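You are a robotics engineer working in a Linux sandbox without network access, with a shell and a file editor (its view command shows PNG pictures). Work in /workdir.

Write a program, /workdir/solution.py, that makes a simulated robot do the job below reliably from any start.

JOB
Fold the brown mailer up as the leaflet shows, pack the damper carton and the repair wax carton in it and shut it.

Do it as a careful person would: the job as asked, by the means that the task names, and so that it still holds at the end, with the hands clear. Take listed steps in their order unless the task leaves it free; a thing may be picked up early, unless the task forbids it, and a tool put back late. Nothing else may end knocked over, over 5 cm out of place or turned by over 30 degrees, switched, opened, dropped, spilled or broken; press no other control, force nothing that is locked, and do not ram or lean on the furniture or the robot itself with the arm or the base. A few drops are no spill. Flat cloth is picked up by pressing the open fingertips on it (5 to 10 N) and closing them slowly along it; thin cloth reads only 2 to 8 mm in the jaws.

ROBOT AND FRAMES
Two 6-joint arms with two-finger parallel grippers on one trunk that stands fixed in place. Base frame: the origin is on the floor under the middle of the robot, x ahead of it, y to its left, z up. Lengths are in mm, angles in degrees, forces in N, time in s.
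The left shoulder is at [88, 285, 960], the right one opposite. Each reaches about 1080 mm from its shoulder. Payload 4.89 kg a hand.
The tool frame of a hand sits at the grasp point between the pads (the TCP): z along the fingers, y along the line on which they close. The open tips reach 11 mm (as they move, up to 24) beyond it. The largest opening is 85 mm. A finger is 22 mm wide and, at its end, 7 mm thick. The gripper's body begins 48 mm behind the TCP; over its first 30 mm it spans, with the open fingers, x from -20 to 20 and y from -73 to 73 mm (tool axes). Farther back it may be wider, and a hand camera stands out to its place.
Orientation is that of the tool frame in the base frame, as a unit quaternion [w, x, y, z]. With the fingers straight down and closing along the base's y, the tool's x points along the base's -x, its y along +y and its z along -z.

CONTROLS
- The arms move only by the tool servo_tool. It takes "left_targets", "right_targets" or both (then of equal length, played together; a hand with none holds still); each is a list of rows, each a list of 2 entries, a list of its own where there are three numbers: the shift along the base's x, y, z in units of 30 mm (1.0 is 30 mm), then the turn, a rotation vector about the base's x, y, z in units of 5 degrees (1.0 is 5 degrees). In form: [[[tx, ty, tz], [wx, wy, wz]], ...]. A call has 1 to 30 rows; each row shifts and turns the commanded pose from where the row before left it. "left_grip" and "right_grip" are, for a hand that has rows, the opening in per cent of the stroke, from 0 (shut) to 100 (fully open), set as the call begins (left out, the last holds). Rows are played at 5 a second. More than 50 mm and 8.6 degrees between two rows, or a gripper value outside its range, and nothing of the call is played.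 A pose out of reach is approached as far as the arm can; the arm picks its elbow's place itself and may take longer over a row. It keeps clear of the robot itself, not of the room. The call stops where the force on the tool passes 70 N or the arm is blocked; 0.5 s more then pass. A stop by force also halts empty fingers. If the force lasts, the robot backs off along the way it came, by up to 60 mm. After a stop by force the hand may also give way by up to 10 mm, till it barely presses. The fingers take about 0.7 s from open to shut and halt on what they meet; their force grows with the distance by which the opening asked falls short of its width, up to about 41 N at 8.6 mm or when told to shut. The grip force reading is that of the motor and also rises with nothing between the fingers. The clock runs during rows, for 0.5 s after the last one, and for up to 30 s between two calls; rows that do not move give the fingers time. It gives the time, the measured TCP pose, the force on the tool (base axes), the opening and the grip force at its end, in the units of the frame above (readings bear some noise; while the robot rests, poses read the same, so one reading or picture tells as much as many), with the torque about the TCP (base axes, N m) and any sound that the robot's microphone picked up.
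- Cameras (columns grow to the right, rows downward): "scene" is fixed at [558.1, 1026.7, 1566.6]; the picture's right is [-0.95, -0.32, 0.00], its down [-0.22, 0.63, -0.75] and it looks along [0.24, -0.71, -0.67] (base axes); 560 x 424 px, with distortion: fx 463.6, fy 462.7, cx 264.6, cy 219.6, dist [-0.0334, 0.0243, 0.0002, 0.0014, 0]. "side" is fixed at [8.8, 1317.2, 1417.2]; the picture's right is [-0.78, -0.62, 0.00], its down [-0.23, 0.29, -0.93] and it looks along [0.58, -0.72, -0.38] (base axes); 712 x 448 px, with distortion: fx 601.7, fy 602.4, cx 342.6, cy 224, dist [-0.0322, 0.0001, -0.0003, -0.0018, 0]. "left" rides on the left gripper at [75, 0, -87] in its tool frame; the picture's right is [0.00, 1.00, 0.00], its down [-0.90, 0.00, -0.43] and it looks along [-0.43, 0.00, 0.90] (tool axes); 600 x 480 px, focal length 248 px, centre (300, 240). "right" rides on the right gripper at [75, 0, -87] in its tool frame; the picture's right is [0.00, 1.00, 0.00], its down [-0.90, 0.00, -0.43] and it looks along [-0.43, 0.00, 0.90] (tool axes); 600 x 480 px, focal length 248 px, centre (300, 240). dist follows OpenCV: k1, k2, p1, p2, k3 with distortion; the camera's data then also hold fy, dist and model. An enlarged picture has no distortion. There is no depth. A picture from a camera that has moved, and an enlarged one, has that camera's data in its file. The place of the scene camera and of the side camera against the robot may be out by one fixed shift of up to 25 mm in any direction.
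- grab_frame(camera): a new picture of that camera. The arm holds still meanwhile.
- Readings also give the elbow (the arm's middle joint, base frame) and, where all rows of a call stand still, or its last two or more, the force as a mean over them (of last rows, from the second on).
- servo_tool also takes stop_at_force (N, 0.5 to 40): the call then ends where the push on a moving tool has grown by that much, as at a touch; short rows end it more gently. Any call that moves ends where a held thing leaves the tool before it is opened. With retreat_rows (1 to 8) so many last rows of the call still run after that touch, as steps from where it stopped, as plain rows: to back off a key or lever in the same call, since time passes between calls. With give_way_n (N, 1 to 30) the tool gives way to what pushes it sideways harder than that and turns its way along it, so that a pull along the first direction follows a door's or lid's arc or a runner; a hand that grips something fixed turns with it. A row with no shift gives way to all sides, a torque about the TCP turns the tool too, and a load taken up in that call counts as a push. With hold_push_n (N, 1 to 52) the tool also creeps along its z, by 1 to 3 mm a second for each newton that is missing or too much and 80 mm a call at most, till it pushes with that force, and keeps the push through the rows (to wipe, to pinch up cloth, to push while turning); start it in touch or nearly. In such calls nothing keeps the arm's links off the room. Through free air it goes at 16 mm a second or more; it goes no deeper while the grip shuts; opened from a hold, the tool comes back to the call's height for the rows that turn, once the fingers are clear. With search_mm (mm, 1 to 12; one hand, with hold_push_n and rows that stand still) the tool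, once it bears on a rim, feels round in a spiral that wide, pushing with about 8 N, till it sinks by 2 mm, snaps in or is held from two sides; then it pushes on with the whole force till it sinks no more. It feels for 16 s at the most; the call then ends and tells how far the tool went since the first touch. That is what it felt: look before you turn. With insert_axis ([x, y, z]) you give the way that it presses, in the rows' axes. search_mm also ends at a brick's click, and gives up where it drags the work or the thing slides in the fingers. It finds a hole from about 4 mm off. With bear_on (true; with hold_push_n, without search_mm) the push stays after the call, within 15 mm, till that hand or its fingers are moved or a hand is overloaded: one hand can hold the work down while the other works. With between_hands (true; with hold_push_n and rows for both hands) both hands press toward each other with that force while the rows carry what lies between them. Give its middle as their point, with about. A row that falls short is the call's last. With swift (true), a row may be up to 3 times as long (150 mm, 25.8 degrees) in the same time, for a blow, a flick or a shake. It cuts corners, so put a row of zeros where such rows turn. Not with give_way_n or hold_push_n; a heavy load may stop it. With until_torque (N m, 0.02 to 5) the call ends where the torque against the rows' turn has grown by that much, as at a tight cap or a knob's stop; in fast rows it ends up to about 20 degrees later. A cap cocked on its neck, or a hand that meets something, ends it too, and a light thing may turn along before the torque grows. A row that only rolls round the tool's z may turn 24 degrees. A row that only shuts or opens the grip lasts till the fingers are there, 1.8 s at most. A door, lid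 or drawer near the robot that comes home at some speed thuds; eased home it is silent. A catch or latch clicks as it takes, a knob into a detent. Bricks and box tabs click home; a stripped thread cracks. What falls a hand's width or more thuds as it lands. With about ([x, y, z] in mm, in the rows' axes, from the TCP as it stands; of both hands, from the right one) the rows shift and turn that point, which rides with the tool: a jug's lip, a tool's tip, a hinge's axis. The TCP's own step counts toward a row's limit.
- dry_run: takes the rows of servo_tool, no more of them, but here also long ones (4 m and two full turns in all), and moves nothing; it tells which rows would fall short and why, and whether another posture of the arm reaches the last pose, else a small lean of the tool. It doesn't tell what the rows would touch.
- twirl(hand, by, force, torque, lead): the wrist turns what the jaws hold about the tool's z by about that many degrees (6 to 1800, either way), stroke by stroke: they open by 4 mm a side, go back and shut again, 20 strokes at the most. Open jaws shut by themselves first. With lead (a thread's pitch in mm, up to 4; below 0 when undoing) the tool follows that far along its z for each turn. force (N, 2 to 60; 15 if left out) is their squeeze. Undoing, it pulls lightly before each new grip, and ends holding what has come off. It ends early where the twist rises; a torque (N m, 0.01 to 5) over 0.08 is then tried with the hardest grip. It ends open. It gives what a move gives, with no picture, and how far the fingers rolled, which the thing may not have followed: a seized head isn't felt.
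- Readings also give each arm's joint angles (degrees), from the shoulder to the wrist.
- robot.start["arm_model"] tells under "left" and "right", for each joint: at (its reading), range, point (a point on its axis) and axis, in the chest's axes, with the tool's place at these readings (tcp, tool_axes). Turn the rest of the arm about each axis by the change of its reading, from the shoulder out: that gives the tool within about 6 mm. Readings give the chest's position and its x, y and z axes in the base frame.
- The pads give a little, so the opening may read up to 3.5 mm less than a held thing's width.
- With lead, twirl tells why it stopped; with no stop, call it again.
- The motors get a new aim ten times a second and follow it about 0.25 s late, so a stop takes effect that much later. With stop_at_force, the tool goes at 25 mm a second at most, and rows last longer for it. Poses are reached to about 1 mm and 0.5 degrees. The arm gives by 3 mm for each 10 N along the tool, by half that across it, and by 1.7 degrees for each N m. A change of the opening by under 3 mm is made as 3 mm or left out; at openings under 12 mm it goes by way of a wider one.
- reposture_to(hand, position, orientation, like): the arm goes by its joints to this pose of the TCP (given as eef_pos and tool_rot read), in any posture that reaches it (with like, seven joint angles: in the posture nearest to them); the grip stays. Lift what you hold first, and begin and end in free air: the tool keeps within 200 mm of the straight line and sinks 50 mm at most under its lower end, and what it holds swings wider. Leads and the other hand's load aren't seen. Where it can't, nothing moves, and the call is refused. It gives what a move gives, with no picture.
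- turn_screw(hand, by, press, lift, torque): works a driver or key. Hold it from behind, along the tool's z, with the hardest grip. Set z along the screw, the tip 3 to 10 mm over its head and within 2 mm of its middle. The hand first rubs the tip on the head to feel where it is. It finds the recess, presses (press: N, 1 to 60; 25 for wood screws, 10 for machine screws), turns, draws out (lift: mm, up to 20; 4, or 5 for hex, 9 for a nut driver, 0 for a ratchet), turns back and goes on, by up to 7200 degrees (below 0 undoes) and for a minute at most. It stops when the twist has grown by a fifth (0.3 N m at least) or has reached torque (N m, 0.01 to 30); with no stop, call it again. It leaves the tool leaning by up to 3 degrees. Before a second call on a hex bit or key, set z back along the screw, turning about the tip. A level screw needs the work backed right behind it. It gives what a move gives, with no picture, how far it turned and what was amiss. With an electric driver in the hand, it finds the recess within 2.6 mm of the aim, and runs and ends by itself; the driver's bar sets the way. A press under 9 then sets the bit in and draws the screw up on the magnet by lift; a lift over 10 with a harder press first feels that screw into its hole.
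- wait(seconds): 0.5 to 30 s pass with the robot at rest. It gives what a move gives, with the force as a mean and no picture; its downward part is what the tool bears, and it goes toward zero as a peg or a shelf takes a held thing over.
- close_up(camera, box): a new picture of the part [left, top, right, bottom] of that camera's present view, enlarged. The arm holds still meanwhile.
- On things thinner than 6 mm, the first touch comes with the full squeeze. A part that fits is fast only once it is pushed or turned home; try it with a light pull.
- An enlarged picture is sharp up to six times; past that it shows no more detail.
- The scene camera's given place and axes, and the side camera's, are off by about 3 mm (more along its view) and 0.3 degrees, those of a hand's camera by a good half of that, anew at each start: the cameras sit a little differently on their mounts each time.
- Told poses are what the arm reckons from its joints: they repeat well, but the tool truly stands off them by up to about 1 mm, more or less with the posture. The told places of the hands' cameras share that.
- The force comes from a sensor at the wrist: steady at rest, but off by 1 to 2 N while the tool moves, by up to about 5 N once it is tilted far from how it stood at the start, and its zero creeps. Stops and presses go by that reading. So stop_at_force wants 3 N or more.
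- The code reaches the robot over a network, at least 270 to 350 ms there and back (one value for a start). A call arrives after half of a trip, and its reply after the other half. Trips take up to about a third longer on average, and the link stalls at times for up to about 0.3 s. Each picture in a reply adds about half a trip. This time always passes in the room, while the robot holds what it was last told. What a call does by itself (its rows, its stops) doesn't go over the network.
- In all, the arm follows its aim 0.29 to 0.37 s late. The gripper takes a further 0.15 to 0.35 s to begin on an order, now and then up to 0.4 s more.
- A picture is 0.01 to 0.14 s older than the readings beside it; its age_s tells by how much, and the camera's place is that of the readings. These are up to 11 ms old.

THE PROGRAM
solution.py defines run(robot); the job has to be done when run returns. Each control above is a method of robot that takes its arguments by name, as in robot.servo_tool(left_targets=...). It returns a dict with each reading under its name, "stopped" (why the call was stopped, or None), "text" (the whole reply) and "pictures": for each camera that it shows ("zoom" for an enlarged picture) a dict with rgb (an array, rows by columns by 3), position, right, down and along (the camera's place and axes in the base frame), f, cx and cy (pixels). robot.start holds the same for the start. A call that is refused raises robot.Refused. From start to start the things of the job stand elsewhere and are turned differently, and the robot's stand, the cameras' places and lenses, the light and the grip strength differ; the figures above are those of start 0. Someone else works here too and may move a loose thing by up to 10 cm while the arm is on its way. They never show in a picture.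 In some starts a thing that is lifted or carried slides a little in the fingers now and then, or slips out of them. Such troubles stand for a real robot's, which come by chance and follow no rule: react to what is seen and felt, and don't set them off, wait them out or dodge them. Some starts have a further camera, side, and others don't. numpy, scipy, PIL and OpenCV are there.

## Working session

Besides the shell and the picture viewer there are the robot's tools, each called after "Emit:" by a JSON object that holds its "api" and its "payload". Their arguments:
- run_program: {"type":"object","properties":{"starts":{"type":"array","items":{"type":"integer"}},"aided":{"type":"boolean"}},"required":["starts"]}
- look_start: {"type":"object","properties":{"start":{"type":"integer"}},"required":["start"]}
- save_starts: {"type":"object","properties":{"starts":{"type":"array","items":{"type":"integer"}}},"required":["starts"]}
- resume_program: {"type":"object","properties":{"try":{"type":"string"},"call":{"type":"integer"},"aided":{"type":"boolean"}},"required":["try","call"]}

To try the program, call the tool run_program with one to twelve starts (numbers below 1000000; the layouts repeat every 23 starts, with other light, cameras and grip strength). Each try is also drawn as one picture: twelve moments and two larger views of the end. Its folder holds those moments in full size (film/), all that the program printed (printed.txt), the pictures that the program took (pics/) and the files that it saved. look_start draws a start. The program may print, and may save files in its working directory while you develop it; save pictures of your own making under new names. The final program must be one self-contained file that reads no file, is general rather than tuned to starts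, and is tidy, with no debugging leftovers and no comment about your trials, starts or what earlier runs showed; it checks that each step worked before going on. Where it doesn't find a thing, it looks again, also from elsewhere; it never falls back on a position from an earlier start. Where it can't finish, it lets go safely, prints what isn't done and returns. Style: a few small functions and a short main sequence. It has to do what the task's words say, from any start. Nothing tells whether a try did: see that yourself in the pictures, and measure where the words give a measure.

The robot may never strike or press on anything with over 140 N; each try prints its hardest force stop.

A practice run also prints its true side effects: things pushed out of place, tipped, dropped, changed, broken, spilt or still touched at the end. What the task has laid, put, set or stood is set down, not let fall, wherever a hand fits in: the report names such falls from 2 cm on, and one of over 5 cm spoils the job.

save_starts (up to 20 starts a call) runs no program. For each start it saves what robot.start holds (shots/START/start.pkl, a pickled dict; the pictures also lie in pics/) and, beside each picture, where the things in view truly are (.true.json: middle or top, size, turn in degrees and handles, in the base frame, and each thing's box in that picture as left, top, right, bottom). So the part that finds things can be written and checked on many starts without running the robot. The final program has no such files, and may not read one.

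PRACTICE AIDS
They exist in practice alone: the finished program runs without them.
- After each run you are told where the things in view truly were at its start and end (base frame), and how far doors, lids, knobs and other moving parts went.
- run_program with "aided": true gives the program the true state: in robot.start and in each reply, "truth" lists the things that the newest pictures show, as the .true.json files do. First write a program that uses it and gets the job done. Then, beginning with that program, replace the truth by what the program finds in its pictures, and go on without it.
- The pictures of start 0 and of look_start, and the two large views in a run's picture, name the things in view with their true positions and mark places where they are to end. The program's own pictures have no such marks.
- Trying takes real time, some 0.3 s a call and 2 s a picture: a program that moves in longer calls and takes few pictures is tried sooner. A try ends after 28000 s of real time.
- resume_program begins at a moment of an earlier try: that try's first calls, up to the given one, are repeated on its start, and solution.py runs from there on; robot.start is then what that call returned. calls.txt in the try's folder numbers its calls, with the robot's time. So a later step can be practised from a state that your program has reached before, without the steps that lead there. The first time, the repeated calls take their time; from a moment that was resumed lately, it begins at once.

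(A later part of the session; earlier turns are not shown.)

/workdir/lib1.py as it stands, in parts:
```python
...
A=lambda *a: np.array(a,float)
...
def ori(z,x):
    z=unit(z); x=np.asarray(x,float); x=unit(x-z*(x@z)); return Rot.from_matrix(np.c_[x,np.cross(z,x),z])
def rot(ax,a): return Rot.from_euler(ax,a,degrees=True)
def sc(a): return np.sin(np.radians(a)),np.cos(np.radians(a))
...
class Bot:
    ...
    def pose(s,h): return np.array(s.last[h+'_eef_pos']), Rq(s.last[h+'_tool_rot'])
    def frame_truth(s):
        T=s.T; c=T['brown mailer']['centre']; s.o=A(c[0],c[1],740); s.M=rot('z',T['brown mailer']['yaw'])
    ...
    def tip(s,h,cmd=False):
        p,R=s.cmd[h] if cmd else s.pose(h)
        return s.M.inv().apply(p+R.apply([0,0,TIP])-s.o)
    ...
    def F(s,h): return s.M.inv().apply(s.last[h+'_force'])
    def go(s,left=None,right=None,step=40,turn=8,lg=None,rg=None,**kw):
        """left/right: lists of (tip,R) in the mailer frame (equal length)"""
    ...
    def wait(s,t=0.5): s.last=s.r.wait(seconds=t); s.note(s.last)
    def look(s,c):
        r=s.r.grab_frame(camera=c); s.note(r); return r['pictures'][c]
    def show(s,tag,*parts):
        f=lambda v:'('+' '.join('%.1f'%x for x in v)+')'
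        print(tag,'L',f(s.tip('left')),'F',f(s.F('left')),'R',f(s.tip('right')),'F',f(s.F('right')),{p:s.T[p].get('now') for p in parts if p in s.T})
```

```bash
cd /workdir; cat lib1.py > solution.py; cat >> solution.py <<'E'
def run(robot):
    b=Bot(robot); b.frame_truth()
    s,c=sc(25)
    RR=ori([0,0,-1],[0,-1,0])
    RL=ori([0,-s,-c],[-1,0,0])
    RL=ori([s*.7,-s*.7,-c],[-1,0,0])
    b.go((A(-50,40,150),RL),(A(50,-135,150),RR),lg=0,rg=0)
    b.look('scene')
    b.go((A(-50,40,12),RL),(A(50,-135,5),RR))
    b.go(left=(A(-50,40,11),RL),hold_push_n=15,bear_on=True); b.show('L hold'); print(b.last['text'][-400:])
    b.go(right=(A(50,-135,-5),RR),stop_at_force=4); b.show('R touch')
    z=b.tip('right')[2]
    b.go(right=(A(50,-120,z+.5),RR),stop_at_force=3); b.show('R edge','front wall')
    v=b.tip('right')[1]
    def arc(t): s,c=sc(t); return A(50,v+62-62*c+0.7,z+.5+60*s-min(t,40)*.25),RR
    b.go(right=arc(0)); b.show('0','front wall')
    for t in (5,10,20,30,45,60,75,90):
        b.go(right=arc(t),step=3); b.show(t,'front wall')
    b.look('scene')
    b.go(right=(b.tip('right',1)+[0,-70,0],RR),step=10); b.show('rel','front wall')
    b.wait(3); b.show('rel','front wall')
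    b.wait(10); b.show('rel','front wall')
    b.look('scene')
E
```

```text
(no output)
```

Emit:
{"api": "run_program", "payload": {"starts": [9], "aided": true}}

```text
start 9: the program ran to its end; ended at 46 s after 20 calls; force stops 0; side effects: sm mailer is still touched; picture: runs/006_start9/film.png
truly, at the start (base frame, mm): brown mailer middle [709.0, 235.0, 741.0], turned -90.0 degrees; damper carton middle [816.0, -109.0, 761.0], turned 84.0 degrees; brown mailer inside top [713.0, 235.0, 743.0], turned -90.0 degrees; repair wax carton middle [737.0, -101.0, 760.0], turned 84.0 degrees; brown mailer left front ear middle [622.0, 350.0, 741.0], turned to -0.0 degrees (shut 90.0, open 0.0); brown mailer front wall middle [621.0, 235.0, 741.0], turned to 0.0 degrees (shut 90.0, open 0.0); brown mailer left outer wall middle [708.0, 360.0, 741.0], turned to -0.0 degrees (shut 90.0, open 0.0); brown mailer left wall top middle [708.0, 395.0, 741.0], turned to 0.0 degrees (shut 90.0, open 0.0); brown mailer left inner wall middle [708.0, 429.0, 741.0], turned to 0.0 degrees (shut 90.0, open 0.0); brown mailer right front ear middle [622.0, 120.0, 741.0], turned to -0.0 degrees (shut 90.0, open 0.0); brown mailer left back ear middle [795.0, 350.0, 741.0], turned to 0.0 degrees (shut 90.0, open 0.0); brown mailer back wall middle [797.0, 235.0, 741.0], turned to -0.0 degrees (shut 90.0, open 0.0); brown mailer right outer wall middle [709.0, 110.0, 741.0], turned to -0.0 degrees (shut 90.0, open 0.0); brown mailer right wall top middle [709.0, 75.0, 741.0], turned to 0.0 degrees (shut 90.0, open 0.0); brown mailer right back ear middle [796.0, 120.0, 741.0], turned to 0.0 degrees (shut 90.0, open 0.0); brown mailer right inner wall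 middle [709.0, 41.0, 741.0], turned to 0.0 degrees (shut 90.0, open 0.0)
truly, at the end (base frame, mm): brown mailer middle [709.0, 233.0, 741.0], turned -89.0 degrees; damper carton middle [816.0, -109.0, 761.0], turned 84.0 degrees; brown mailer inside top [713.0, 233.0, 743.0], turned -89.0 degrees; repair wax carton middle [737.0, -101.0, 760.0], turned 84.0 degrees; brown mailer back wall middle [798.0, 235.0, 741.0], turned to 0.0 degrees (shut 90.0, open 0.0); brown mailer left back ear middle [794.0, 350.0, 742.0], turned to 0.0 degrees (shut 90.0, open 0.0); brown mailer left outer wall middle [707.0, 358.0, 741.0], turned to 0.0 degrees (shut 90.0, open 0.0); brown mailer front wall middle [622.0, 232.0, 742.0], turned to 0.0 degrees (shut 90.0, open 0.0); brown mailer right front ear middle [625.0, 117.0, 742.0], turned to 0.0 degrees (shut 90.0, open 0.0); brown mailer left wall top middle [706.0, 393.0, 742.0], turned to -0.0 degrees (shut 90.0, open 0.0); brown mailer left lid wing middle [882.0, 342.0, 742.0], turned to 0.0 degrees (shut 90.0, open 0.0); brown mailer lid middle [884.0, 237.0, 741.0], turned to -0.0 degrees (shut 90.0, open 0.0); brown mailer left front ear middle [620.0, 346.0, 742.0], turned to 0.0 degrees (shut 90.0, open 0.0); brown mailer left inner wall middle [705.0, 427.0, 742.0], turned to -0.0 degrees (shut 90.0, open 0.0); brown mailer right outer wall middle [712.0, 108.0, 742.0], turned to -0.0 degrees (shut 90.0, open 0.0); brown mailer right back ear middle [799.0, 120.0, 742.0], turned to 0.0 degrees (shut 90.0, open 0.0)
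truly, parts that move: brown mailer left front ear turns from 90 (shut) to 0 (open) degrees: -0 at the start, -0 to -0 on the way, 0 at the end; brown mailer front wall turns from 90 (shut) to 0 (open) degrees: 0 at the start, 0 to 0 on the way, 0 at the end; brown mailer left outer wall turns from 90 (shut) to 0 (open) degrees: -0 at the start, -0 to -0 on the way, 0 at the end; brown mailer left wall top turns from 90 (shut) to 0 (open) degrees: 0 at the start, 0 to 0 on the way, -0 at the end; brown mailer left inner wall turns from 90 (shut) to 0 (open) degrees: 0 at the start, 0 to 0 on the way, -0 at the end; brown mailer right front ear turns from 90 (shut) to 0 (open) degrees: -0 at the start, -0 to -0 on the way, 0 at the end; brown mailer left back ear turns from 90 (shut) to 0 (open) degrees: 0 at the start, 0 to 0 on the way, 0 at the end; brown mailer back wall turns from 90 (shut) to 0 (open) degrees: -0 at the start, -0 to -0 on the way, 0 at the end
L hold L (-48.5 38.5 6.8) F (0.7 1.3 2.7) R (49.1 -134.3 6.3) F (0.1 -0.0 -0.1) {}
ot: [-0.001, 0.001, 1.0, -0.002]
right_force: [0.0, -0.1, -0.1]
right_moment: [0.02, 0.01, 0.02]
right_width: 0.0
right_grasp_force: 31.9
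right_joint angles: [40.0, 54.2, 0.0, 65.8, 119.8, 90.1, 40.1]
right_elbow: [320.0, -192.9, 1208.0]
left joints allow a turn about the tool's z of: [80.0, -270.0]
chest position: [-0.1, -0.0, 959.9]
chest axes: [[1.0, 0.0, 0.0], [0.0, 1.0, 0.0], [0.0, 0.0, 1.0]]
STOP stopped in row 1 (right hand): the force on the tool changed by as much as was asked; the commanded pose now lies on the row's line, as far along as the tool got
R touch L (-48.4 38.2 5.8) F (-3.7 1.6 13.9) R (49.3 -135.0 0.0) F (-0.0 -0.2 0.5) {}
STOP stopped in row 1 (right hand): the force on the tool changed by as much as was asked; the commanded pose now lies on the row's line, as far along as the tool got
R edge L (-48.0 38.5 5.8) F (-2.6 3.0 13.3) R (49.4 -130.2 0.7) F (0.1 -0.2 -0.1) {'front wall': 0.0}
0 L (-48.0 38.5 5.8) F (-2.8 2.6 13.6) R (49.9 -130.0 -0.3) F (-0.0 -0.2 0.2) {'front wall': 0.0}
5 L (-47.9 38.5 5.8) F (-2.8 2.7 13.6) R (50.8 -129.1 3.4) F (-0.1 -0.2 -0.1) {'front wall': 0.0}
10 L (-47.9 38.5 5.8) F (-2.8 2.8 13.5) R (50.0 -129.0 7.5) F (-0.1 -0.2 -0.3) {'front wall': 0.0}
20 L (-47.9 38.5 5.8) F (-2.8 2.8 13.8) R (50.2 -125.4 15.8) F (-0.0 -0.1 -0.5) {'front wall': 0.0}
30 L (-47.9 38.5 5.8) F (-2.9 2.4 13.7) R (49.5 -121.3 22.1) F (-0.1 -0.1 -0.4) {'front wall': 0.0}
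45 L (-47.9 38.5 5.8) F (-2.5 2.6 13.5) R (50.3 -111.6 32.3) F (-0.0 -0.5 0.0) {'front wall': 0.0}
60 L (-47.9 38.4 5.8) F (-2.5 2.5 13.7) R (49.9 -99.1 42.1) F (0.3 -0.1 0.1) {'front wall': 0.0}
75 L (-47.8 38.4 5.8) F (-2.5 2.4 13.7) R (50.4 -84.0 47.8) F (-0.1 -0.2 -0.1) {'front wall': 0.0}
90 L (-47.8 38.5 5.7) F (-2.7 4.1 15.4) R (50.6 -67.9 49.4) F (-0.1 -0.4 -0.2) {'front wall': 0.0}
rel L (-47.8 38.3 5.7) F (-2.8 4.6 13.2) R (50.1 -137.4 49.5) F (-0.4 0.5 -0.2) {'front wall': 0.0}
rel L (-47.6 38.3 5.8) F (-2.8 4.2 13.7) R (50.2 -137.5 49.6) F (0.0 0.4 -0.2) {'front wall': 0.0}
rel L (-47.5 38.1 5.8) F (-2.5 3.8 13.7) R (50.2 -137.5 49.6) F (-0.2 0.1 -0.1) {'front wall': 0.0}
```

View /workdir/runs/006_start9/film.png

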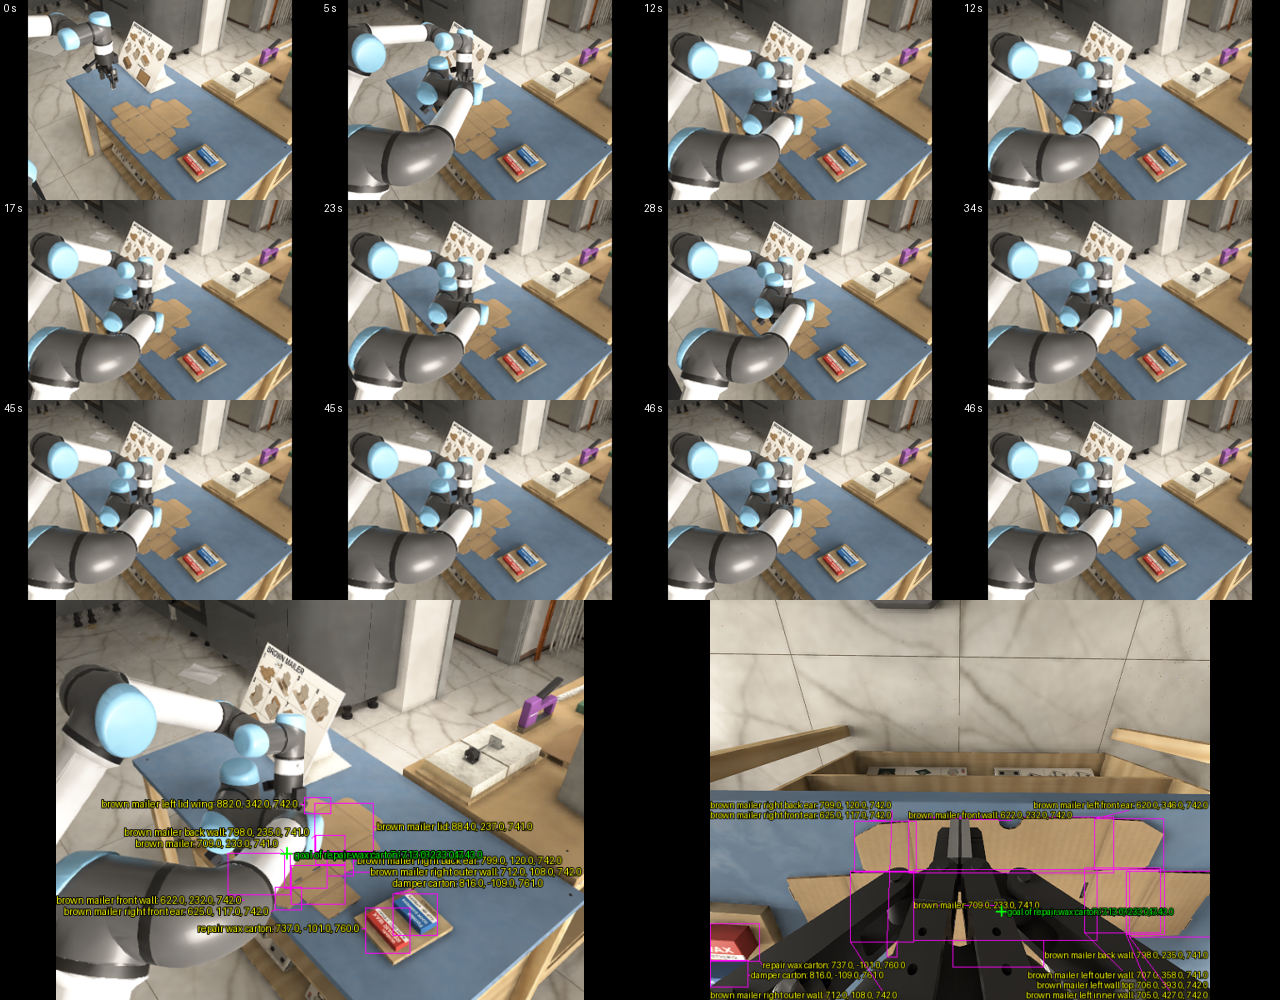

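```bash
cd /workdir; ls runs/006_start9/film runs/006_start9/pics; python3 -c "
from PIL import Image; import glob
print([Image.open(f).size for f in glob.glob('runs/006_start9/film/*.png')+glob.glob('runs/006_start9/film/*.jpg')][:20])"
```

```text
runs/006_start9/film:
00_0s.png
01_5s.png
02_12s.png
03_12s.png
04_17s.png
05_23s.png
06_28s.png
07_34s.png
08_45s.png
09_45s.png
10_46s.png
11_46s.png

runs/006_start9/pics:
000_left.json
000_left.png
000_right.json
000_right.png
000_scene.json
000_scene.png
000_side.json
000_side.png
002_scene.json
002_scene.png
019_scene.json
019_scene.png
025_scene.json
025_scene.png
[(640, 400), (640, 400), (640, 400), (640, 400), (640, 400), (640, 400), (640, 400), (640, 400), (640, 400), (640, 400), (640, 400), (640, 400)]
```

```bash
cd /workdir; cat lib1.py > solution.py; cat >> solution.py <<'E'
def run(robot):
    b=Bot(robot); b.frame_truth()
    s,c=sc(35)
    RR=ori([0,0,-1],[0,-1,0])
    RL=ori([s*.7,-s*.7,-c],[-1,0,0])
    b.go((A(0,40,150),RL),(A(25,-135,150),RR),lg=0,rg=0)
    b.look('scene')
    b.go((A(0,40,12),RL),(A(25,-135,5),RR))
    b.go(left=(A(0,40,11),RL),hold_push_n=20,bear_on=True); b.show('L hold')
    b.go(right=(A(25,-135,-5),RR),stop_at_force=4); b.show('R touch')
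    z=b.tip('right')[2]
    b.go(right=(A(25,-120,z+.5),RR),stop_at_force=3); b.show('R edge','front wall')
    v=b.tip('right')[1]
    def arc(t): s,c=sc(t); return A(25,v+62-62*c+0.7,z+.5+60*s-min(t,40)*.25),RR
    ax=list(b.M.apply([0,1,0]))
    try:
        b.go(right=[(A(25,v,z+.5),RR)]*5,hold_push_n=6,insert_axis=ax); b.show('push','front wall'); print(b.last['text'][-300:])
        for k in range(6):
            b.go(right=(b.tip('right',1)+[0,0,3],RR),step=1,hold_push_n=6,insert_axis=ax); b.show('push','front wall')
    except robot.Refused as e: print('REF',e)
    b.cmd['right']=b.pose('right')
    for t in (45,60,75,90):
        b.go(right=arc(t),step=3); b.show(t,'front wall')
    b.go(right=(b.tip('right',1)+[0,-70,0],RR),step=10); b.show('rel','front wall')
    b.look('right'); b.show('rel','front wall')
    b.wait(3); b.show('rel','front wall')
    b.wait(10); b.show('rel','front wall')
    b.look('right'); b.show('rel','front wall')
E
```

```text
(no output)
```

Emit:
{"api": "run_program", "payload": {"starts": [9], "aided": true}}

```text
start 9: the program ran to its end; ended at 52 s after 22 calls; force stops 0; side effects: sm mailer is still touched; picture: runs/007_start9/film.png
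truly, at the start (base frame, mm): brown mailer middle [709.0, 235.0, 741.0], turned -90.0 degrees; damper carton middle [816.0, -109.0, 761.0], turned 84.0 degrees; brown mailer inside top [713.0, 235.0, 743.0], turned -90.0 degrees; repair wax carton middle [737.0, -101.0, 760.0], turned 84.0 degrees; brown mailer left front ear middle [622.0, 350.0, 741.0], turned to -0.0 degrees (shut 90.0, open 0.0); brown mailer front wall middle [621.0, 235.0, 741.0], turned to 0.0 degrees (shut 90.0, open 0.0); brown mailer left outer wall middle [708.0, 360.0, 741.0], turned to -0.0 degrees (shut 90.0, open 0.0); brown mailer left wall top middle [708.0, 395.0, 741.0], turned to 0.0 degrees (shut 90.0, open 0.0); brown mailer left inner wall middle [708.0, 429.0, 741.0], turned to 0.0 degrees (shut 90.0, open 0.0); brown mailer right front ear middle [622.0, 120.0, 741.0], turned to -0.0 degrees (shut 90.0, open 0.0); brown mailer left back ear middle [795.0, 350.0, 741.0], turned to 0.0 degrees (shut 90.0, open 0.0); brown mailer back wall middle [797.0, 235.0, 741.0], turned to -0.0 degrees (shut 90.0, open 0.0); brown mailer right outer wall middle [709.0, 110.0, 741.0], turned to -0.0 degrees (shut 90.0, open 0.0); brown mailer right wall top middle [709.0, 75.0, 741.0], turned to 0.0 degrees (shut 90.0, open 0.0); brown mailer right back ear middle [796.0, 120.0, 741.0], turned to 0.0 degrees (shut 90.0, open 0.0); brown mailer right inner wall middle [709.0, 41.0, 741.0], turned to 0.0 degrees (shut 90.0, open 0.0)
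truly, at the end (base frame, mm): brown mailer middle [707.0, 233.0, 741.0], turned -90.0 degrees; damper carton middle [816.0, -109.0, 761.0], turned 84.0 degrees; brown mailer inside top [711.0, 233.0, 743.0], turned -90.0 degrees; repair wax carton middle [737.0, -101.0, 760.0], turned 84.0 degrees; brown mailer back wall middle [796.0, 233.0, 742.0], turned to 0.0 degrees (shut 90.0, open 0.0); brown mailer front wall middle [620.0, 233.0, 742.0], turned to 1.1 degrees (shut 90.0, open 0.0); brown mailer left back ear middle [794.0, 348.0, 742.0], turned to 0.0 degrees (shut 90.0, open 0.0); brown mailer right front ear middle [621.0, 118.0, 742.0], turned to 0.0 degrees (shut 90.0, open 0.0); brown mailer lid middle [882.0, 234.0, 742.0], turned to -0.0 degrees (shut 90.0, open 0.0); brown mailer left outer wall middle [707.0, 358.0, 742.0], turned to 0.0 degrees (shut 90.0, open 0.0); brown mailer right back ear middle [794.0, 119.0, 742.0], turned to 0.0 degrees (shut 90.0, open 0.0); brown mailer right outer wall middle [708.0, 108.0, 741.0], turned to 0.0 degrees (shut 90.0, open 0.0); brown mailer left wall top middle [707.0, 393.0, 742.0], turned to -0.0 degrees (shut 90.0, open 0.0); brown mailer left lid wing middle [882.0, 339.0, 742.0], turned to 0.0 degrees (shut 90.0, open 0.0); brown mailer left front ear middle [620.0, 348.0, 742.0], turned to 0.0 degrees (shut 90.0, open 0.0); brown mailer right lid wing middle [882.0, 128.0, 742.0], turned to 0.0 degrees (shut 90.0, open 0.0)
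truly, parts that move: brown mailer left front ear turns from 90 (shut) to 0 (open) degrees: -0 at the start, -0 to -0 on the way, 0 at the end; brown mailer front wall turns from 90 (shut) to 0 (open) degrees: 0 at the start, 0 to 2.1 on the way, 1.1 at the end; brown mailer left outer wall turns from 90 (shut) to 0 (open) degrees: -0 at the start, -0 to -0 on the way, 0 at the end; brown mailer left wall top turns from 90 (shut) to 0 (open) degrees: 0 at the start, 0 to 0 on the way, -0 at the end; brown mailer left inner wall turns from 90 (shut) to 0 (open) degrees: 0 at the start, 0 to 0 on the way, 0 at the end; brown mailer right front ear turns from 90 (shut) to 0 (open) degrees: -0 at the start, -0 to -0 on the way, 0 at the end; brown mailer left back ear turns from 90 (shut) to 0 (open) degrees: 0 at the start, 0 to 0 on the way, 0 at the end; brown mailer back wall turns from 90 (shut) to 0 (open) degrees: -0 at the start, -0 to -0 on the way, 0 at the end
L hold L (1.8 38.7 7.7) F (-1.8 0.1 5.1) R (26.2 -134.3 6.3) F (-0.2 -0.1 0.5) {}
STOP stopped in row 1 (right hand): the force on the tool changed by as much as was asked; the commanded pose now lies on the row's line, as far along as the tool got
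R touch L (3.2 37.4 6.9) F (-6.0 3.9 17.9) R (26.2 -134.7 0.0) F (-0.1 -0.1 0.6) {}
STOP stopped in row 1 (right hand): the force on the tool changed by as much as was asked; the commanded pose now lies on the row's line, as far along as the tool got
R edge L (3.3 37.3 6.9) F (-6.0 3.9 18.0) R (25.9 -131.1 0.2) F (0.2 0.1 0.4) {'front wall': 0.0}
push L (3.3 37.3 6.9) F (-5.9 3.9 17.7) R (24.7 -131.2 -0.3) F (1.3 -6.8 0.7) {'front wall': -0.0}
ght_grasp_force: 35.0
right_joint angles: [41.1, 57.4, 0.0, 60.4, 117.8, 89.8, 40.7]
right_elbow: [325.2, -179.2, 1188.9]
right joints allow a turn about the tool's z of: [130.0, -210.0]
chest position: [-0.5, -0.0, 959.9]
chest axes: [[1.0, 0.0, 0.0005], [0.0, 1.0, 0.0001], [-0.0005, -0.0001, 1.0]]
push L (3.3 37.3 6.9) F (-5.7 4.3 17.6) R (24.9 -130.9 2.4) F (-0.6 -4.7 -1.0) {'front wall': 2.1}
push L (3.4 37.3 6.9) F (-6.1 3.4 18.4) R (24.5 -128.0 6.8) F (-0.1 -0.1 0.3) {'front wall': 1.1}
push L (3.4 37.3 6.8) F (-5.4 3.2 20.3) R (24.5 -123.4 9.2) F (0.1 -0.5 0.1) {'front wall': 1.1}
push L (3.4 37.3 6.8) F (-5.6 3.1 20.7) R (25.1 -117.9 12.2) F (-0.1 -0.3 -0.2) {'front wall': 1.1}
push L (3.4 37.3 6.8) F (-5.8 3.0 20.7) R (24.5 -113.2 14.8) F (-0.0 -0.2 -0.1) {'front wall': 1.1}
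push L (3.5 37.3 6.8) F (-5.4 3.1 20.5) R (24.8 -107.2 18.9) F (0.0 0.0 -0.2) {'front wall': 1.1}
45 L (3.5 37.3 6.8) F (-5.3 2.9 20.8) R (24.7 -112.7 31.5) F (-0.2 0.3 -0.7) {'front wall': 1.1}
60 L (3.5 37.2 6.8) F (-5.3 3.0 20.9) R (24.4 -99.4 41.1) F (-0.4 -0.1 -0.4) {'front wall': 1.1}
75 L (3.6 37.2 6.8) F (-5.4 2.7 21.1) R (24.6 -84.3 47.1) F (-0.1 -0.3 0.2) {'front wall': 1.1}
90 L (3.6 37.2 6.8) F (-5.3 2.9 20.6) R (24.9 -68.9 48.8) F (-0.2 -0.3 0.1) {'front wall': 1.1}
rel L (3.6 37.2 6.8) F (-4.7 2.9 20.8) R (23.9 -139.2 49.4) F (-0.1 0.3 0.4) {'front wall': 1.1}
rel L (3.6 37.2 6.8) F (-4.7 2.9 20.8) R (23.9 -139.2 49.4) F (-0.1 0.3 0.4) {'front wall': 1.1}
rel L (3.7 37.1 6.8) F (-5.1 2.8 20.8) R (24.1 -138.9 49.3) F (-0.1 0.2 0.3) {'front wall': 1.1}
rel L (3.6 36.9 6.9) F (-5.0 2.9 20.4) R (24.1 -138.9 49.3) F (-0.3 0.0 0.5) {'front wall': 1.1}
rel L (3.6 36.9 6.9) F (-5.0 2.9 20.4) R (24.1 -138.9 49.3) F (-0.3 0.0 0.5) {'front wall': 1.1}
```

```bash
cd /workdir; cat lib1.py > solution.py; cat >> solution.py <<'E'
def run(robot):
    b=Bot(robot); b.frame_truth()
    s,c=sc(35)
    RR=ori([0,0,-1],[0,-1,0])
    RL=ori([s*.5,-s*.86,-c],[-1,0,0])
    b.go((A(10,45,150),RL),(A(25,-135,150),RR),lg=0,rg=0)
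    b.look('scene')
    b.go((A(10,45,12),RL),(A(25,-135,25),RR))
    b.go(left=[(A(10,45,11),RL)]*6,hold_push_n=35,bear_on=True); b.show('L hold')
    ax=list(b.M.apply([0,1,0]))
    def trial(tag,R,off,f,grip,dz=0,dn=0):
        print('==',tag,f)
        v=-118.5-off
        b.go(right=(A(25,v-6,25),R),rg=grip)
        b.go(right=(A(25,v-6,8+dz),R))
        b.go(right=(A(25,v-6,-25),R),stop_at_force=4)
        z=b.tip('right')[2]
        b.go(right=[(A(25,v-6,z-dn),R)]*8,hold_push_n=f,insert_axis=ax); b.show('push','front wall')
        for k in range(3):
            b.go(right=(b.tip('right',1)+[0,0,4],R),step=1,hold_push_n=f,insert_axis=ax); b.show('lift','front wall')
            if abs(b.F('right')[1])<1.5: break
        ok=b.T['front wall']['now']>5
        b.cmd['right']=b.pose('right')
        b.go(right=(b.tip('right')+[0,-15,0],R)); b.go(right=(b.tip('right')+[0,0,30],R)); b.show('off','front wall')
        return ok
    if trial('narrow',RR,11,14,0): return
    RB=ori([0,0,-1],[1,0,0])
    if trial('broad',RB,7.5,7,0): return
    if trial('broad',RB,7.5,14,0): return
    RC=rot('x',3)*RB
    if trial('pad',RC,-42,7,100): return
    if trial('pad',RC,-42,14,100): return
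E
```

```text
(no output)
```

Emit:
{"api": "run_program", "payload": {"starts": [9], "aided": true}}

```text
start 9: the program ran to its end; ended at 26 s after 13 calls; force stops 0; side effects: sm mailer is still touched; picture: runs/008_start9/film.png
truly, at the start (base frame, mm): brown mailer middle [709.0, 235.0, 741.0], turned -90.0 degrees; damper carton middle [816.0, -109.0, 761.0], turned 84.0 degrees; brown mailer inside top [713.0, 235.0, 743.0], turned -90.0 degrees; repair wax carton middle [737.0, -101.0, 760.0], turned 84.0 degrees; brown mailer left front ear middle [622.0, 350.0, 741.0], turned to -0.0 degrees (shut 90.0, open 0.0); brown mailer front wall middle [621.0, 235.0, 741.0], turned to 0.0 degrees (shut 90.0, open 0.0); brown mailer left outer wall middle [708.0, 360.0, 741.0], turned to -0.0 degrees (shut 90.0, open 0.0); brown mailer left wall top middle [708.0, 395.0, 741.0], turned to 0.0 degrees (shut 90.0, open 0.0); brown mailer left inner wall middle [708.0, 429.0, 741.0], turned to 0.0 degrees (shut 90.0, open 0.0); brown mailer right front ear middle [622.0, 120.0, 741.0], turned to -0.0 degrees (shut 90.0, open 0.0); brown mailer left back ear middle [795.0, 350.0, 741.0], turned to 0.0 degrees (shut 90.0, open 0.0); brown mailer back wall middle [797.0, 235.0, 741.0], turned to -0.0 degrees (shut 90.0, open 0.0); brown mailer right outer wall middle [709.0, 110.0, 741.0], turned to -0.0 degrees (shut 90.0, open 0.0); brown mailer right wall top middle [709.0, 75.0, 741.0], turned to 0.0 degrees (shut 90.0, open 0.0); brown mailer right back ear middle [796.0, 120.0, 741.0], turned to 0.0 degrees (shut 90.0, open 0.0); brown mailer right inner wall middle [709.0, 41.0, 741.0], turned to 0.0 degrees (shut 90.0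, open 0.0)
truly, at the end (base frame, mm): brown mailer middle [706.0, 233.0, 741.0], turned -90.0 degrees; damper carton middle [816.0, -109.0, 761.0], turned 84.0 degrees; brown mailer inside top [710.0, 233.0, 743.0], turned -90.0 degrees; repair wax carton middle [737.0, -101.0, 760.0], turned 84.0 degrees; brown mailer back wall middle [794.0, 233.0, 741.0], turned to 0.0 degrees (shut 90.0, open 0.0); brown mailer front wall middle [618.0, 233.0, 742.0], turned to -0.0 degrees (shut 90.0, open 0.0); brown mailer right back ear middle [793.0, 119.0, 742.0], turned to 0.0 degrees (shut 90.0, open 0.0); brown mailer right front ear middle [620.0, 118.0, 742.0], turned to 0.0 degrees (shut 90.0, open 0.0); brown mailer lid middle [881.0, 234.0, 741.0], turned to -0.0 degrees (shut 90.0, open 0.0); brown mailer left back ear middle [792.0, 348.0, 742.0], turned to 0.0 degrees (shut 90.0, open 0.0); brown mailer right outer wall middle [706.0, 108.0, 741.0], turned to 0.0 degrees (shut 90.0, open 0.0); brown mailer left outer wall middle [706.0, 358.0, 742.0], turned to 0.0 degrees (shut 90.0, open 0.0); brown mailer right lid wing middle [881.0, 128.0, 742.0], turned to 0.0 degrees (shut 90.0, open 0.0); brown mailer left front ear middle [619.0, 348.0, 742.0], turned to 0.0 degrees (shut 90.0, open 0.0); brown mailer left lid wing middle [881.0, 339.0, 742.0], turned to 0.0 degrees (shut 90.0, open 0.0); brown mailer right wall top middle [706.0, 73.0, 742.0], turned to 0.0 degrees (shut 90.0, open 0.0)
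truly, parts that move: brown mailer left front ear turns from 90 (shut) to 0 (open) degrees: -0 at the start, -0 to -0 on the way, 0 at the end; brown mailer front wall turns from 90 (shut) to 0 (open) degrees: 0 at the start, 0 to 9.5 on the way, -0 at the end; brown mailer left outer wall turns from 90 (shut) to 0 (open) degrees: -0 at the start, -0 to -0 on the way, 0 at the end; brown mailer left wall top turns from 90 (shut) to 0 (open) degrees: 0 at the start, 0 to 0 on the way, 0 at the end; brown mailer left inner wall turns from 90 (shut) to 0 (open) degrees: 0 at the start, 0 to 0 on the way, 0 at the end; brown mailer right front ear turns from 90 (shut) to 0 (open) degrees: -0 at the start, -0 to -0 on the way, 0 at the end; brown mailer left back ear turns from 90 (shut) to 0 (open) degrees: 0 at the start, 0 to 0 on the way, 0 at the end; brown mailer back wall turns from 90 (shut) to 0 (open) degrees: -0 at the start, -0 to -0 on the way, 0 at the end
L hold L (13.1 40.0 5.7) F (-8.0 10.2 33.3) R (25.8 -135.0 26.9) F (0.2 0.2 0.2) {}
== narrow 14
STOP stopped in row 1 (right hand): the force on the tool changed by as much as was asked; the commanded pose now lies on the row's line, as far along as the tool got
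push L (13.3 39.8 5.6) F (-8.5 11.3 32.6) R (25.3 -132.4 0.0) F (2.7 -16.6 5.1) {'front wall': -0.0}
lift L (13.3 39.8 5.7) F (-8.3 11.0 32.9) R (25.3 -132.4 1.5) F (2.7 -13.4 -0.3) {'front wall': 1.3}
lift L (13.3 39.8 5.7) F (-7.9 10.8 33.0) R (25.2 -132.0 6.7) F (0.5 -11.3 -1.3) {'front wall': 6.0}
lift L (13.4 39.8 5.7) F (-7.7 10.9 32.8) R (25.3 -131.6 10.4) F (1.9 -15.1 -0.6) {'front wall': 9.5}
off L (13.5 39.6 5.7) F (-7.6 10.2 33.3) R (25.5 -135.1 43.2) F (-0.2 0.0 -0.6) {'front wall': -0.0}
```

```bash
cd /workdir; cat lib1.py > solution.py; cat >> solution.py <<'E'
def run(robot):
    b=Bot(robot); b.frame_truth()
    s,c=sc(40)
    RR=ori([0,0,-1],[0,-1,0])
    RL=ori([s*.5,-s*.86,-c],[-1,0,0])
    b.go((A(10,50,150),RL),(A(25,-135,150),RR),lg=0,rg=0)
    b.look('scene')
    b.go((A(10,50,12),RL),(A(25,-135,25),RR))
    b.go(left=[(A(10,50,11),RL)]*6,hold_push_n=30,bear_on=True); b.show('L hold')
    ax=list(b.M.apply([0,1,0]))
    R=RR; v=-129.5; f=14
    b.go(right=(A(25,v-6,8),R))
    b.go(right=(A(25,v-6,-25),R),stop_at_force=4)
    z=b.tip('right')[2]
    b.go(right=[(A(25,v-6,z),R)]*8,hold_push_n=f,insert_axis=ax); b.show('push','front wall')
    v=b.tip('right')[1]+11+62   # hinge
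    b.cmd['right']=b.pose('right')
    b.go(right=(b.tip('right',1)+[0,0,16],R),step=1.5,hold_push_n=f,insert_axis=ax); b.show('lift','front wall')
    b.cmd['right']=b.pose('right')
    def at(t,r=55,lean=45):
        s,c=sc(t); R=rot('x',lean)*RR
        p=A(25,v-r*c-1.5*s,1.5+r*s-1.5*c)
        return p+R.apply([11,0,0]),R
    t=b.tip('right')+[0,11,0]
    b.go(right=[(t+[0,.1*l,0]+(rot('x',l)*RR).apply([11,0,0]),rot('x',l)*RR) for l in (8,16,24,32,40)]); b.show('lean','front wall')
    def sweep(a0,a1,st=10):
        for t in np.linspace(a0,a1,int(abs(a1-a0)/st)+1):
            b.go(right=[at(t,lean=45)]*1,step=5); b.wait(); 
            print('  %d'%t, b.T['front wall']['now'], np.round(b.F('right'),1))
    sweep(20,50); sweep(40,10); print('zero',b.F('right'))
    sweep(20,90); sweep(80,20)
    sweep(30,120,15); sweep(110,40)
    b.wait(5); b.show('rel','front wall')
    b.wait(20); b.show('rel','front wall')
    b.look('right')
E
```

```text
(no output)
```

Emit:
{"api": "run_program", "payload": {"starts": [9], "aided": true}}

```text
start 9: the program ran to its end; ended at 156 s after 88 calls; force stops 0; side effects: sm mailer is still touched; sm mailer back is still touched; picture: runs/009_start9/film.png
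truly, at the start (base frame, mm): brown mailer middle [709.0, 235.0, 741.0], turned -90.0 degrees; damper carton middle [816.0, -109.0, 761.0], turned 84.0 degrees; brown mailer inside top [713.0, 235.0, 743.0], turned -90.0 degrees; repair wax carton middle [737.0, -101.0, 760.0], turned 84.0 degrees; brown mailer left front ear middle [622.0, 350.0, 741.0], turned to -0.0 degrees (shut 90.0, open 0.0); brown mailer front wall middle [621.0, 235.0, 741.0], turned to 0.0 degrees (shut 90.0, open 0.0); brown mailer left outer wall middle [708.0, 360.0, 741.0], turned to -0.0 degrees (shut 90.0, open 0.0); brown mailer left wall top middle [708.0, 395.0, 741.0], turned to 0.0 degrees (shut 90.0, open 0.0); brown mailer left inner wall middle [708.0, 429.0, 741.0], turned to 0.0 degrees (shut 90.0, open 0.0); brown mailer right front ear middle [622.0, 120.0, 741.0], turned to -0.0 degrees (shut 90.0, open 0.0); brown mailer left back ear middle [795.0, 350.0, 741.0], turned to 0.0 degrees (shut 90.0, open 0.0); brown mailer back wall middle [797.0, 235.0, 741.0], turned to -0.0 degrees (shut 90.0, open 0.0); brown mailer right outer wall middle [709.0, 110.0, 741.0], turned to -0.0 degrees (shut 90.0, open 0.0); brown mailer right wall top middle [709.0, 75.0, 741.0], turned to 0.0 degrees (shut 90.0, open 0.0); brown mailer right back ear middle [796.0, 120.0, 741.0], turned to 0.0 degrees (shut 90.0, open 0.0); brown mailer right inner wall middle [709.0, 41.0, 741.0], turned to 0.0 degrees (shut 90.0, open 0.0)
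truly, at the end (base frame, mm): brown mailer middle [702.0, 231.0, 741.0], turned -90.0 degrees; damper carton middle [816.0, -109.0, 761.0], turned 84.0 degrees; brown mailer inside top [706.0, 231.0, 743.0], turned -90.0 degrees; repair wax carton middle [737.0, -101.0, 760.0], turned 84.0 degrees; brown mailer back wall middle [790.0, 231.0, 741.0], turned to 0.0 degrees (shut 90.0, open 0.0); brown mailer front wall middle [615.0, 231.0, 742.0], turned to -0.0 degrees (shut 90.0, open 0.0); brown mailer right front ear middle [616.0, 116.0, 742.0], turned to 0.0 degrees (shut 90.0, open 0.0); brown mailer right back ear middle [789.0, 116.0, 742.0], turned to 0.0 degrees (shut 90.0, open 0.0); brown mailer lid middle [877.0, 231.0, 741.0], turned to -0.0 degrees (shut 90.0, open 0.0); brown mailer left back ear middle [789.0, 346.0, 742.0], turned to 0.0 degrees (shut 90.0, open 0.0); brown mailer right outer wall middle [702.0, 106.0, 742.0], turned to 0.0 degrees (shut 90.0, open 0.0); brown mailer left outer wall middle [702.0, 356.0, 742.0], turned to 0.0 degrees (shut 90.0, open 0.0); brown mailer left front ear middle [615.0, 346.0, 742.0], turned to 0.0 degrees (shut 90.0, open 0.0); brown mailer right lid wing middle [877.0, 126.0, 742.0], turned to 0.0 degrees (shut 90.0, open 0.0); brown mailer left lid wing middle [877.0, 336.0, 742.0], turned to 0.0 degrees (shut 90.0, open 0.0); brown mailer right wall top middle [702.0, 71.0, 742.0], turned to -0.0 degrees (shut 90.0, open 0.0)
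truly, parts that move: brown mailer left front ear turns from 90 (shut) to 0 (open) degrees: -0 at the start, -0 to -0 on the way, 0 at the end; brown mailer front wall turns from 90 (shut) to 0 (open) degrees: 0 at the start, 0 to 10 on the way, -0 at the end; brown mailer left outer wall turns from 90 (shut) to 0 (open) degrees: -0 at the start, -0 to 0.1 on the way, 0 at the end; brown mailer left wall top turns from 90 (shut) to 0 (open) degrees: 0 at the start, 0 to 0 on the way, 0 at the end; brown mailer left inner wall turns from 90 (shut) to 0 (open) degrees: 0 at the start, 0 to 0 on the way, 0 at the end; brown mailer right front ear turns from 90 (shut) to 0 (open) degrees: -0 at the start, -0 to -0 on the way, 0 at the end; brown mailer left back ear turns from 90 (shut) to 0 (open) degrees: 0 at the start, 0 to 0 on the way, 0 at the end; brown mailer back wall turns from 90 (shut) to 0 (open) degrees: -0 at the start, -0 to 1.1 on the way, 0 at the end
L hold L (14.3 43.4 6.1) F (-5.7 9.2 26.5) R (25.2 -134.7 26.1) F (-0.2 0.2 0.1) {}
STOP stopped in row 1 (right hand): the force on the tool changed by as much as was asked; the commanded pose now lies on the row's line, as far along as the tool got
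push L (14.4 43.2 6.1) F (-4.7 10.3 28.2) R (25.2 -134.6 0.0) F (3.5 -13.9 3.2) {'front wall': 0.0}
lift L (14.4 43.2 6.2) F (-4.7 10.3 29.2) R (25.0 -133.1 14.4) F (2.4 -12.7 -1.0) {'front wall': 10.0}
lean L (14.5 43.1 6.1) F (-4.4 9.4 29.3) R (24.2 -120.3 10.4) F (0.2 -0.7 0.3) {'front wall': 0.0}
  20 0.0 [ 0.2 -1.  -0.4]
  30 0.0 [-0.2 -1.2 -0.4]
  40 0.0 [-0.4 -0.9 -0.5]
  50 0.0 [-0.4 -1.4 -0.6]
  40 0.0 [-0.6 -0.9 -0.1]
  30 0.0 [-0.6 -0.7  0.5]
  20 0.0 [-0.6 -1.2  0.2]
  10 -0.0 [ 1.   2.4 12.2]
zero [ 1.   2.4 12.2]
  20 -0.0 [-0.3 -1.  -0.1]
  30 -0.0 [-0.4 -1.3 -0.7]
  40 -0.0 [-0.1 -1.5 -0.5]
  50 -0.0 [-0.4 -1.4 -0.2]
  60 -0.0 [-0.6 -1.4 -0.7]
  70 -0.0 [-0.4 -1.2 -0.2]
  80 -0.0 [-0.3 -1.5  0. ]
  90 -0.0 [-0.4 -1.3 -0.1]
  80 -0.0 [-0.4 -1.1 -0.4]
  70 -0.0 [-0.6 -0.4  0. ]
  60 -0.0 [-0.4 -1.2  0. ]
  50 -0.0 [-0.5 -1.2  0.2]
  40 -0.0 [-0.1 -0.6 -0.1]
  30 -0.0 [-0. -1.  0.]
  20 -0.0 [-0.3 -0.9  0.1]
  30 -0.0 [-0.2 -1.2 -0.2]
  45 -0.0 [-0.4 -1.4 -0.4]
  60 -0.0 [-0.5 -1.4 -0.3]
  75 -0.0 [-0.4 -1.3 -0.4]
  90 -0.0 [-0.2 -1.6  0. ]
  105 -0.0 [-0.5 -1.4 -0.1]
  120 -0.0 [-0.2 -1.4 -0.1]
  110 -0.0 [-0.2 -0.9 -0.1]
  100 -0.0 [-0.5 -0.7 -0.4]
  90 -0.0 [-0.5 -0.8 -0.3]
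  80 -0.0 [-0.7 -0.8 -0.1]
  70 -0.0 [-0.2 -0.9  0. ]
  60 -0.0 [-0.4 -0.6 -0.4]
  50 -0.0 [-0.3 -1.1 -0.1]
  40 -0.0 [-0.3 -1.  -0.1]
rel L (16.0 40.9 6.2) F (-3.6 3.5 32.6) R (24.1 -106.2 30.4) F (-0.6 -1.0 0.0) {'front wall': -0.0}
rel L (16.1 40.8 6.2) F (-3.3 3.7 33.0) R (24.1 -106.2 30.4) F (-0.3 -0.8 0.1) {'front wall': -0.0}
```

```bash
cd /workdir; cat lib1.py > solution.py; cat >> solution.py <<'E'
def run(robot):
    b=Bot(robot); b.frame_truth()
    s,c=sc(45)
    RB=ori([0,0,-1],[1,0,0])
    RL=ori([s*.7,-s*.7,-c],[-1,0,0])
    b.go((A(0,40,150),RL),(A(35,-100,150),RB),lg=0,rg=100)
    b.look('scene')
    b.go((A(0,40,12),RL),(A(35,-100,25),RB))
    b.go(left=[(A(0,40,11),RL)]*6,hold_push_n=30,bear_on=True,insert_axis=[0,0,-1]); b.show('L hold')
    ax=list(b.M.apply([0,1,0]))
    def trial(tag,R,off,f,grip,dz=0,dn=0):
        print('==',tag,f)
        v=-118.5-off
        b.go(right=(A(35,v-6,25),R),rg=grip)
        b.go(right=(A(35,v-6,8+dz),R))
        b.go(right=(A(35,v-6,-25),R),stop_at_force=4); b.show('touch')
        z=b.tip('right')[2]
        b.go(right=[(A(35,v-6,z-dn),R)]*8,hold_push_n=f,insert_axis=ax); b.show('push','front wall')
        b.cmd['right']=b.pose('right')
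        for k in range(8):
            b.go(right=(b.tip('right',1)+[0,0,5],R),step=1.7,hold_push_n=f,insert_axis=ax); b.show('lift','front wall')
            if abs(b.F('right')[1])<1.5 and b.T['front wall']['now']<3: break
        ok=b.T['front wall']['now']>25
        b.cmd['right']=b.pose('right')
        b.go(right=(b.tip('right')+[0,-15,0],R)); b.go(right=(b.tip('right')+[0,0,30],R)); b.show('off','front wall')
        return ok
    RC=rot('x',3)*RB
    if trial('pad',RC,-42,7,100,-12): return
    if trial('pad',RC,-42,14,100,-12): return
    if trial('broad',RB,7.5,14,0): return
E
```

```text
(no output)
```

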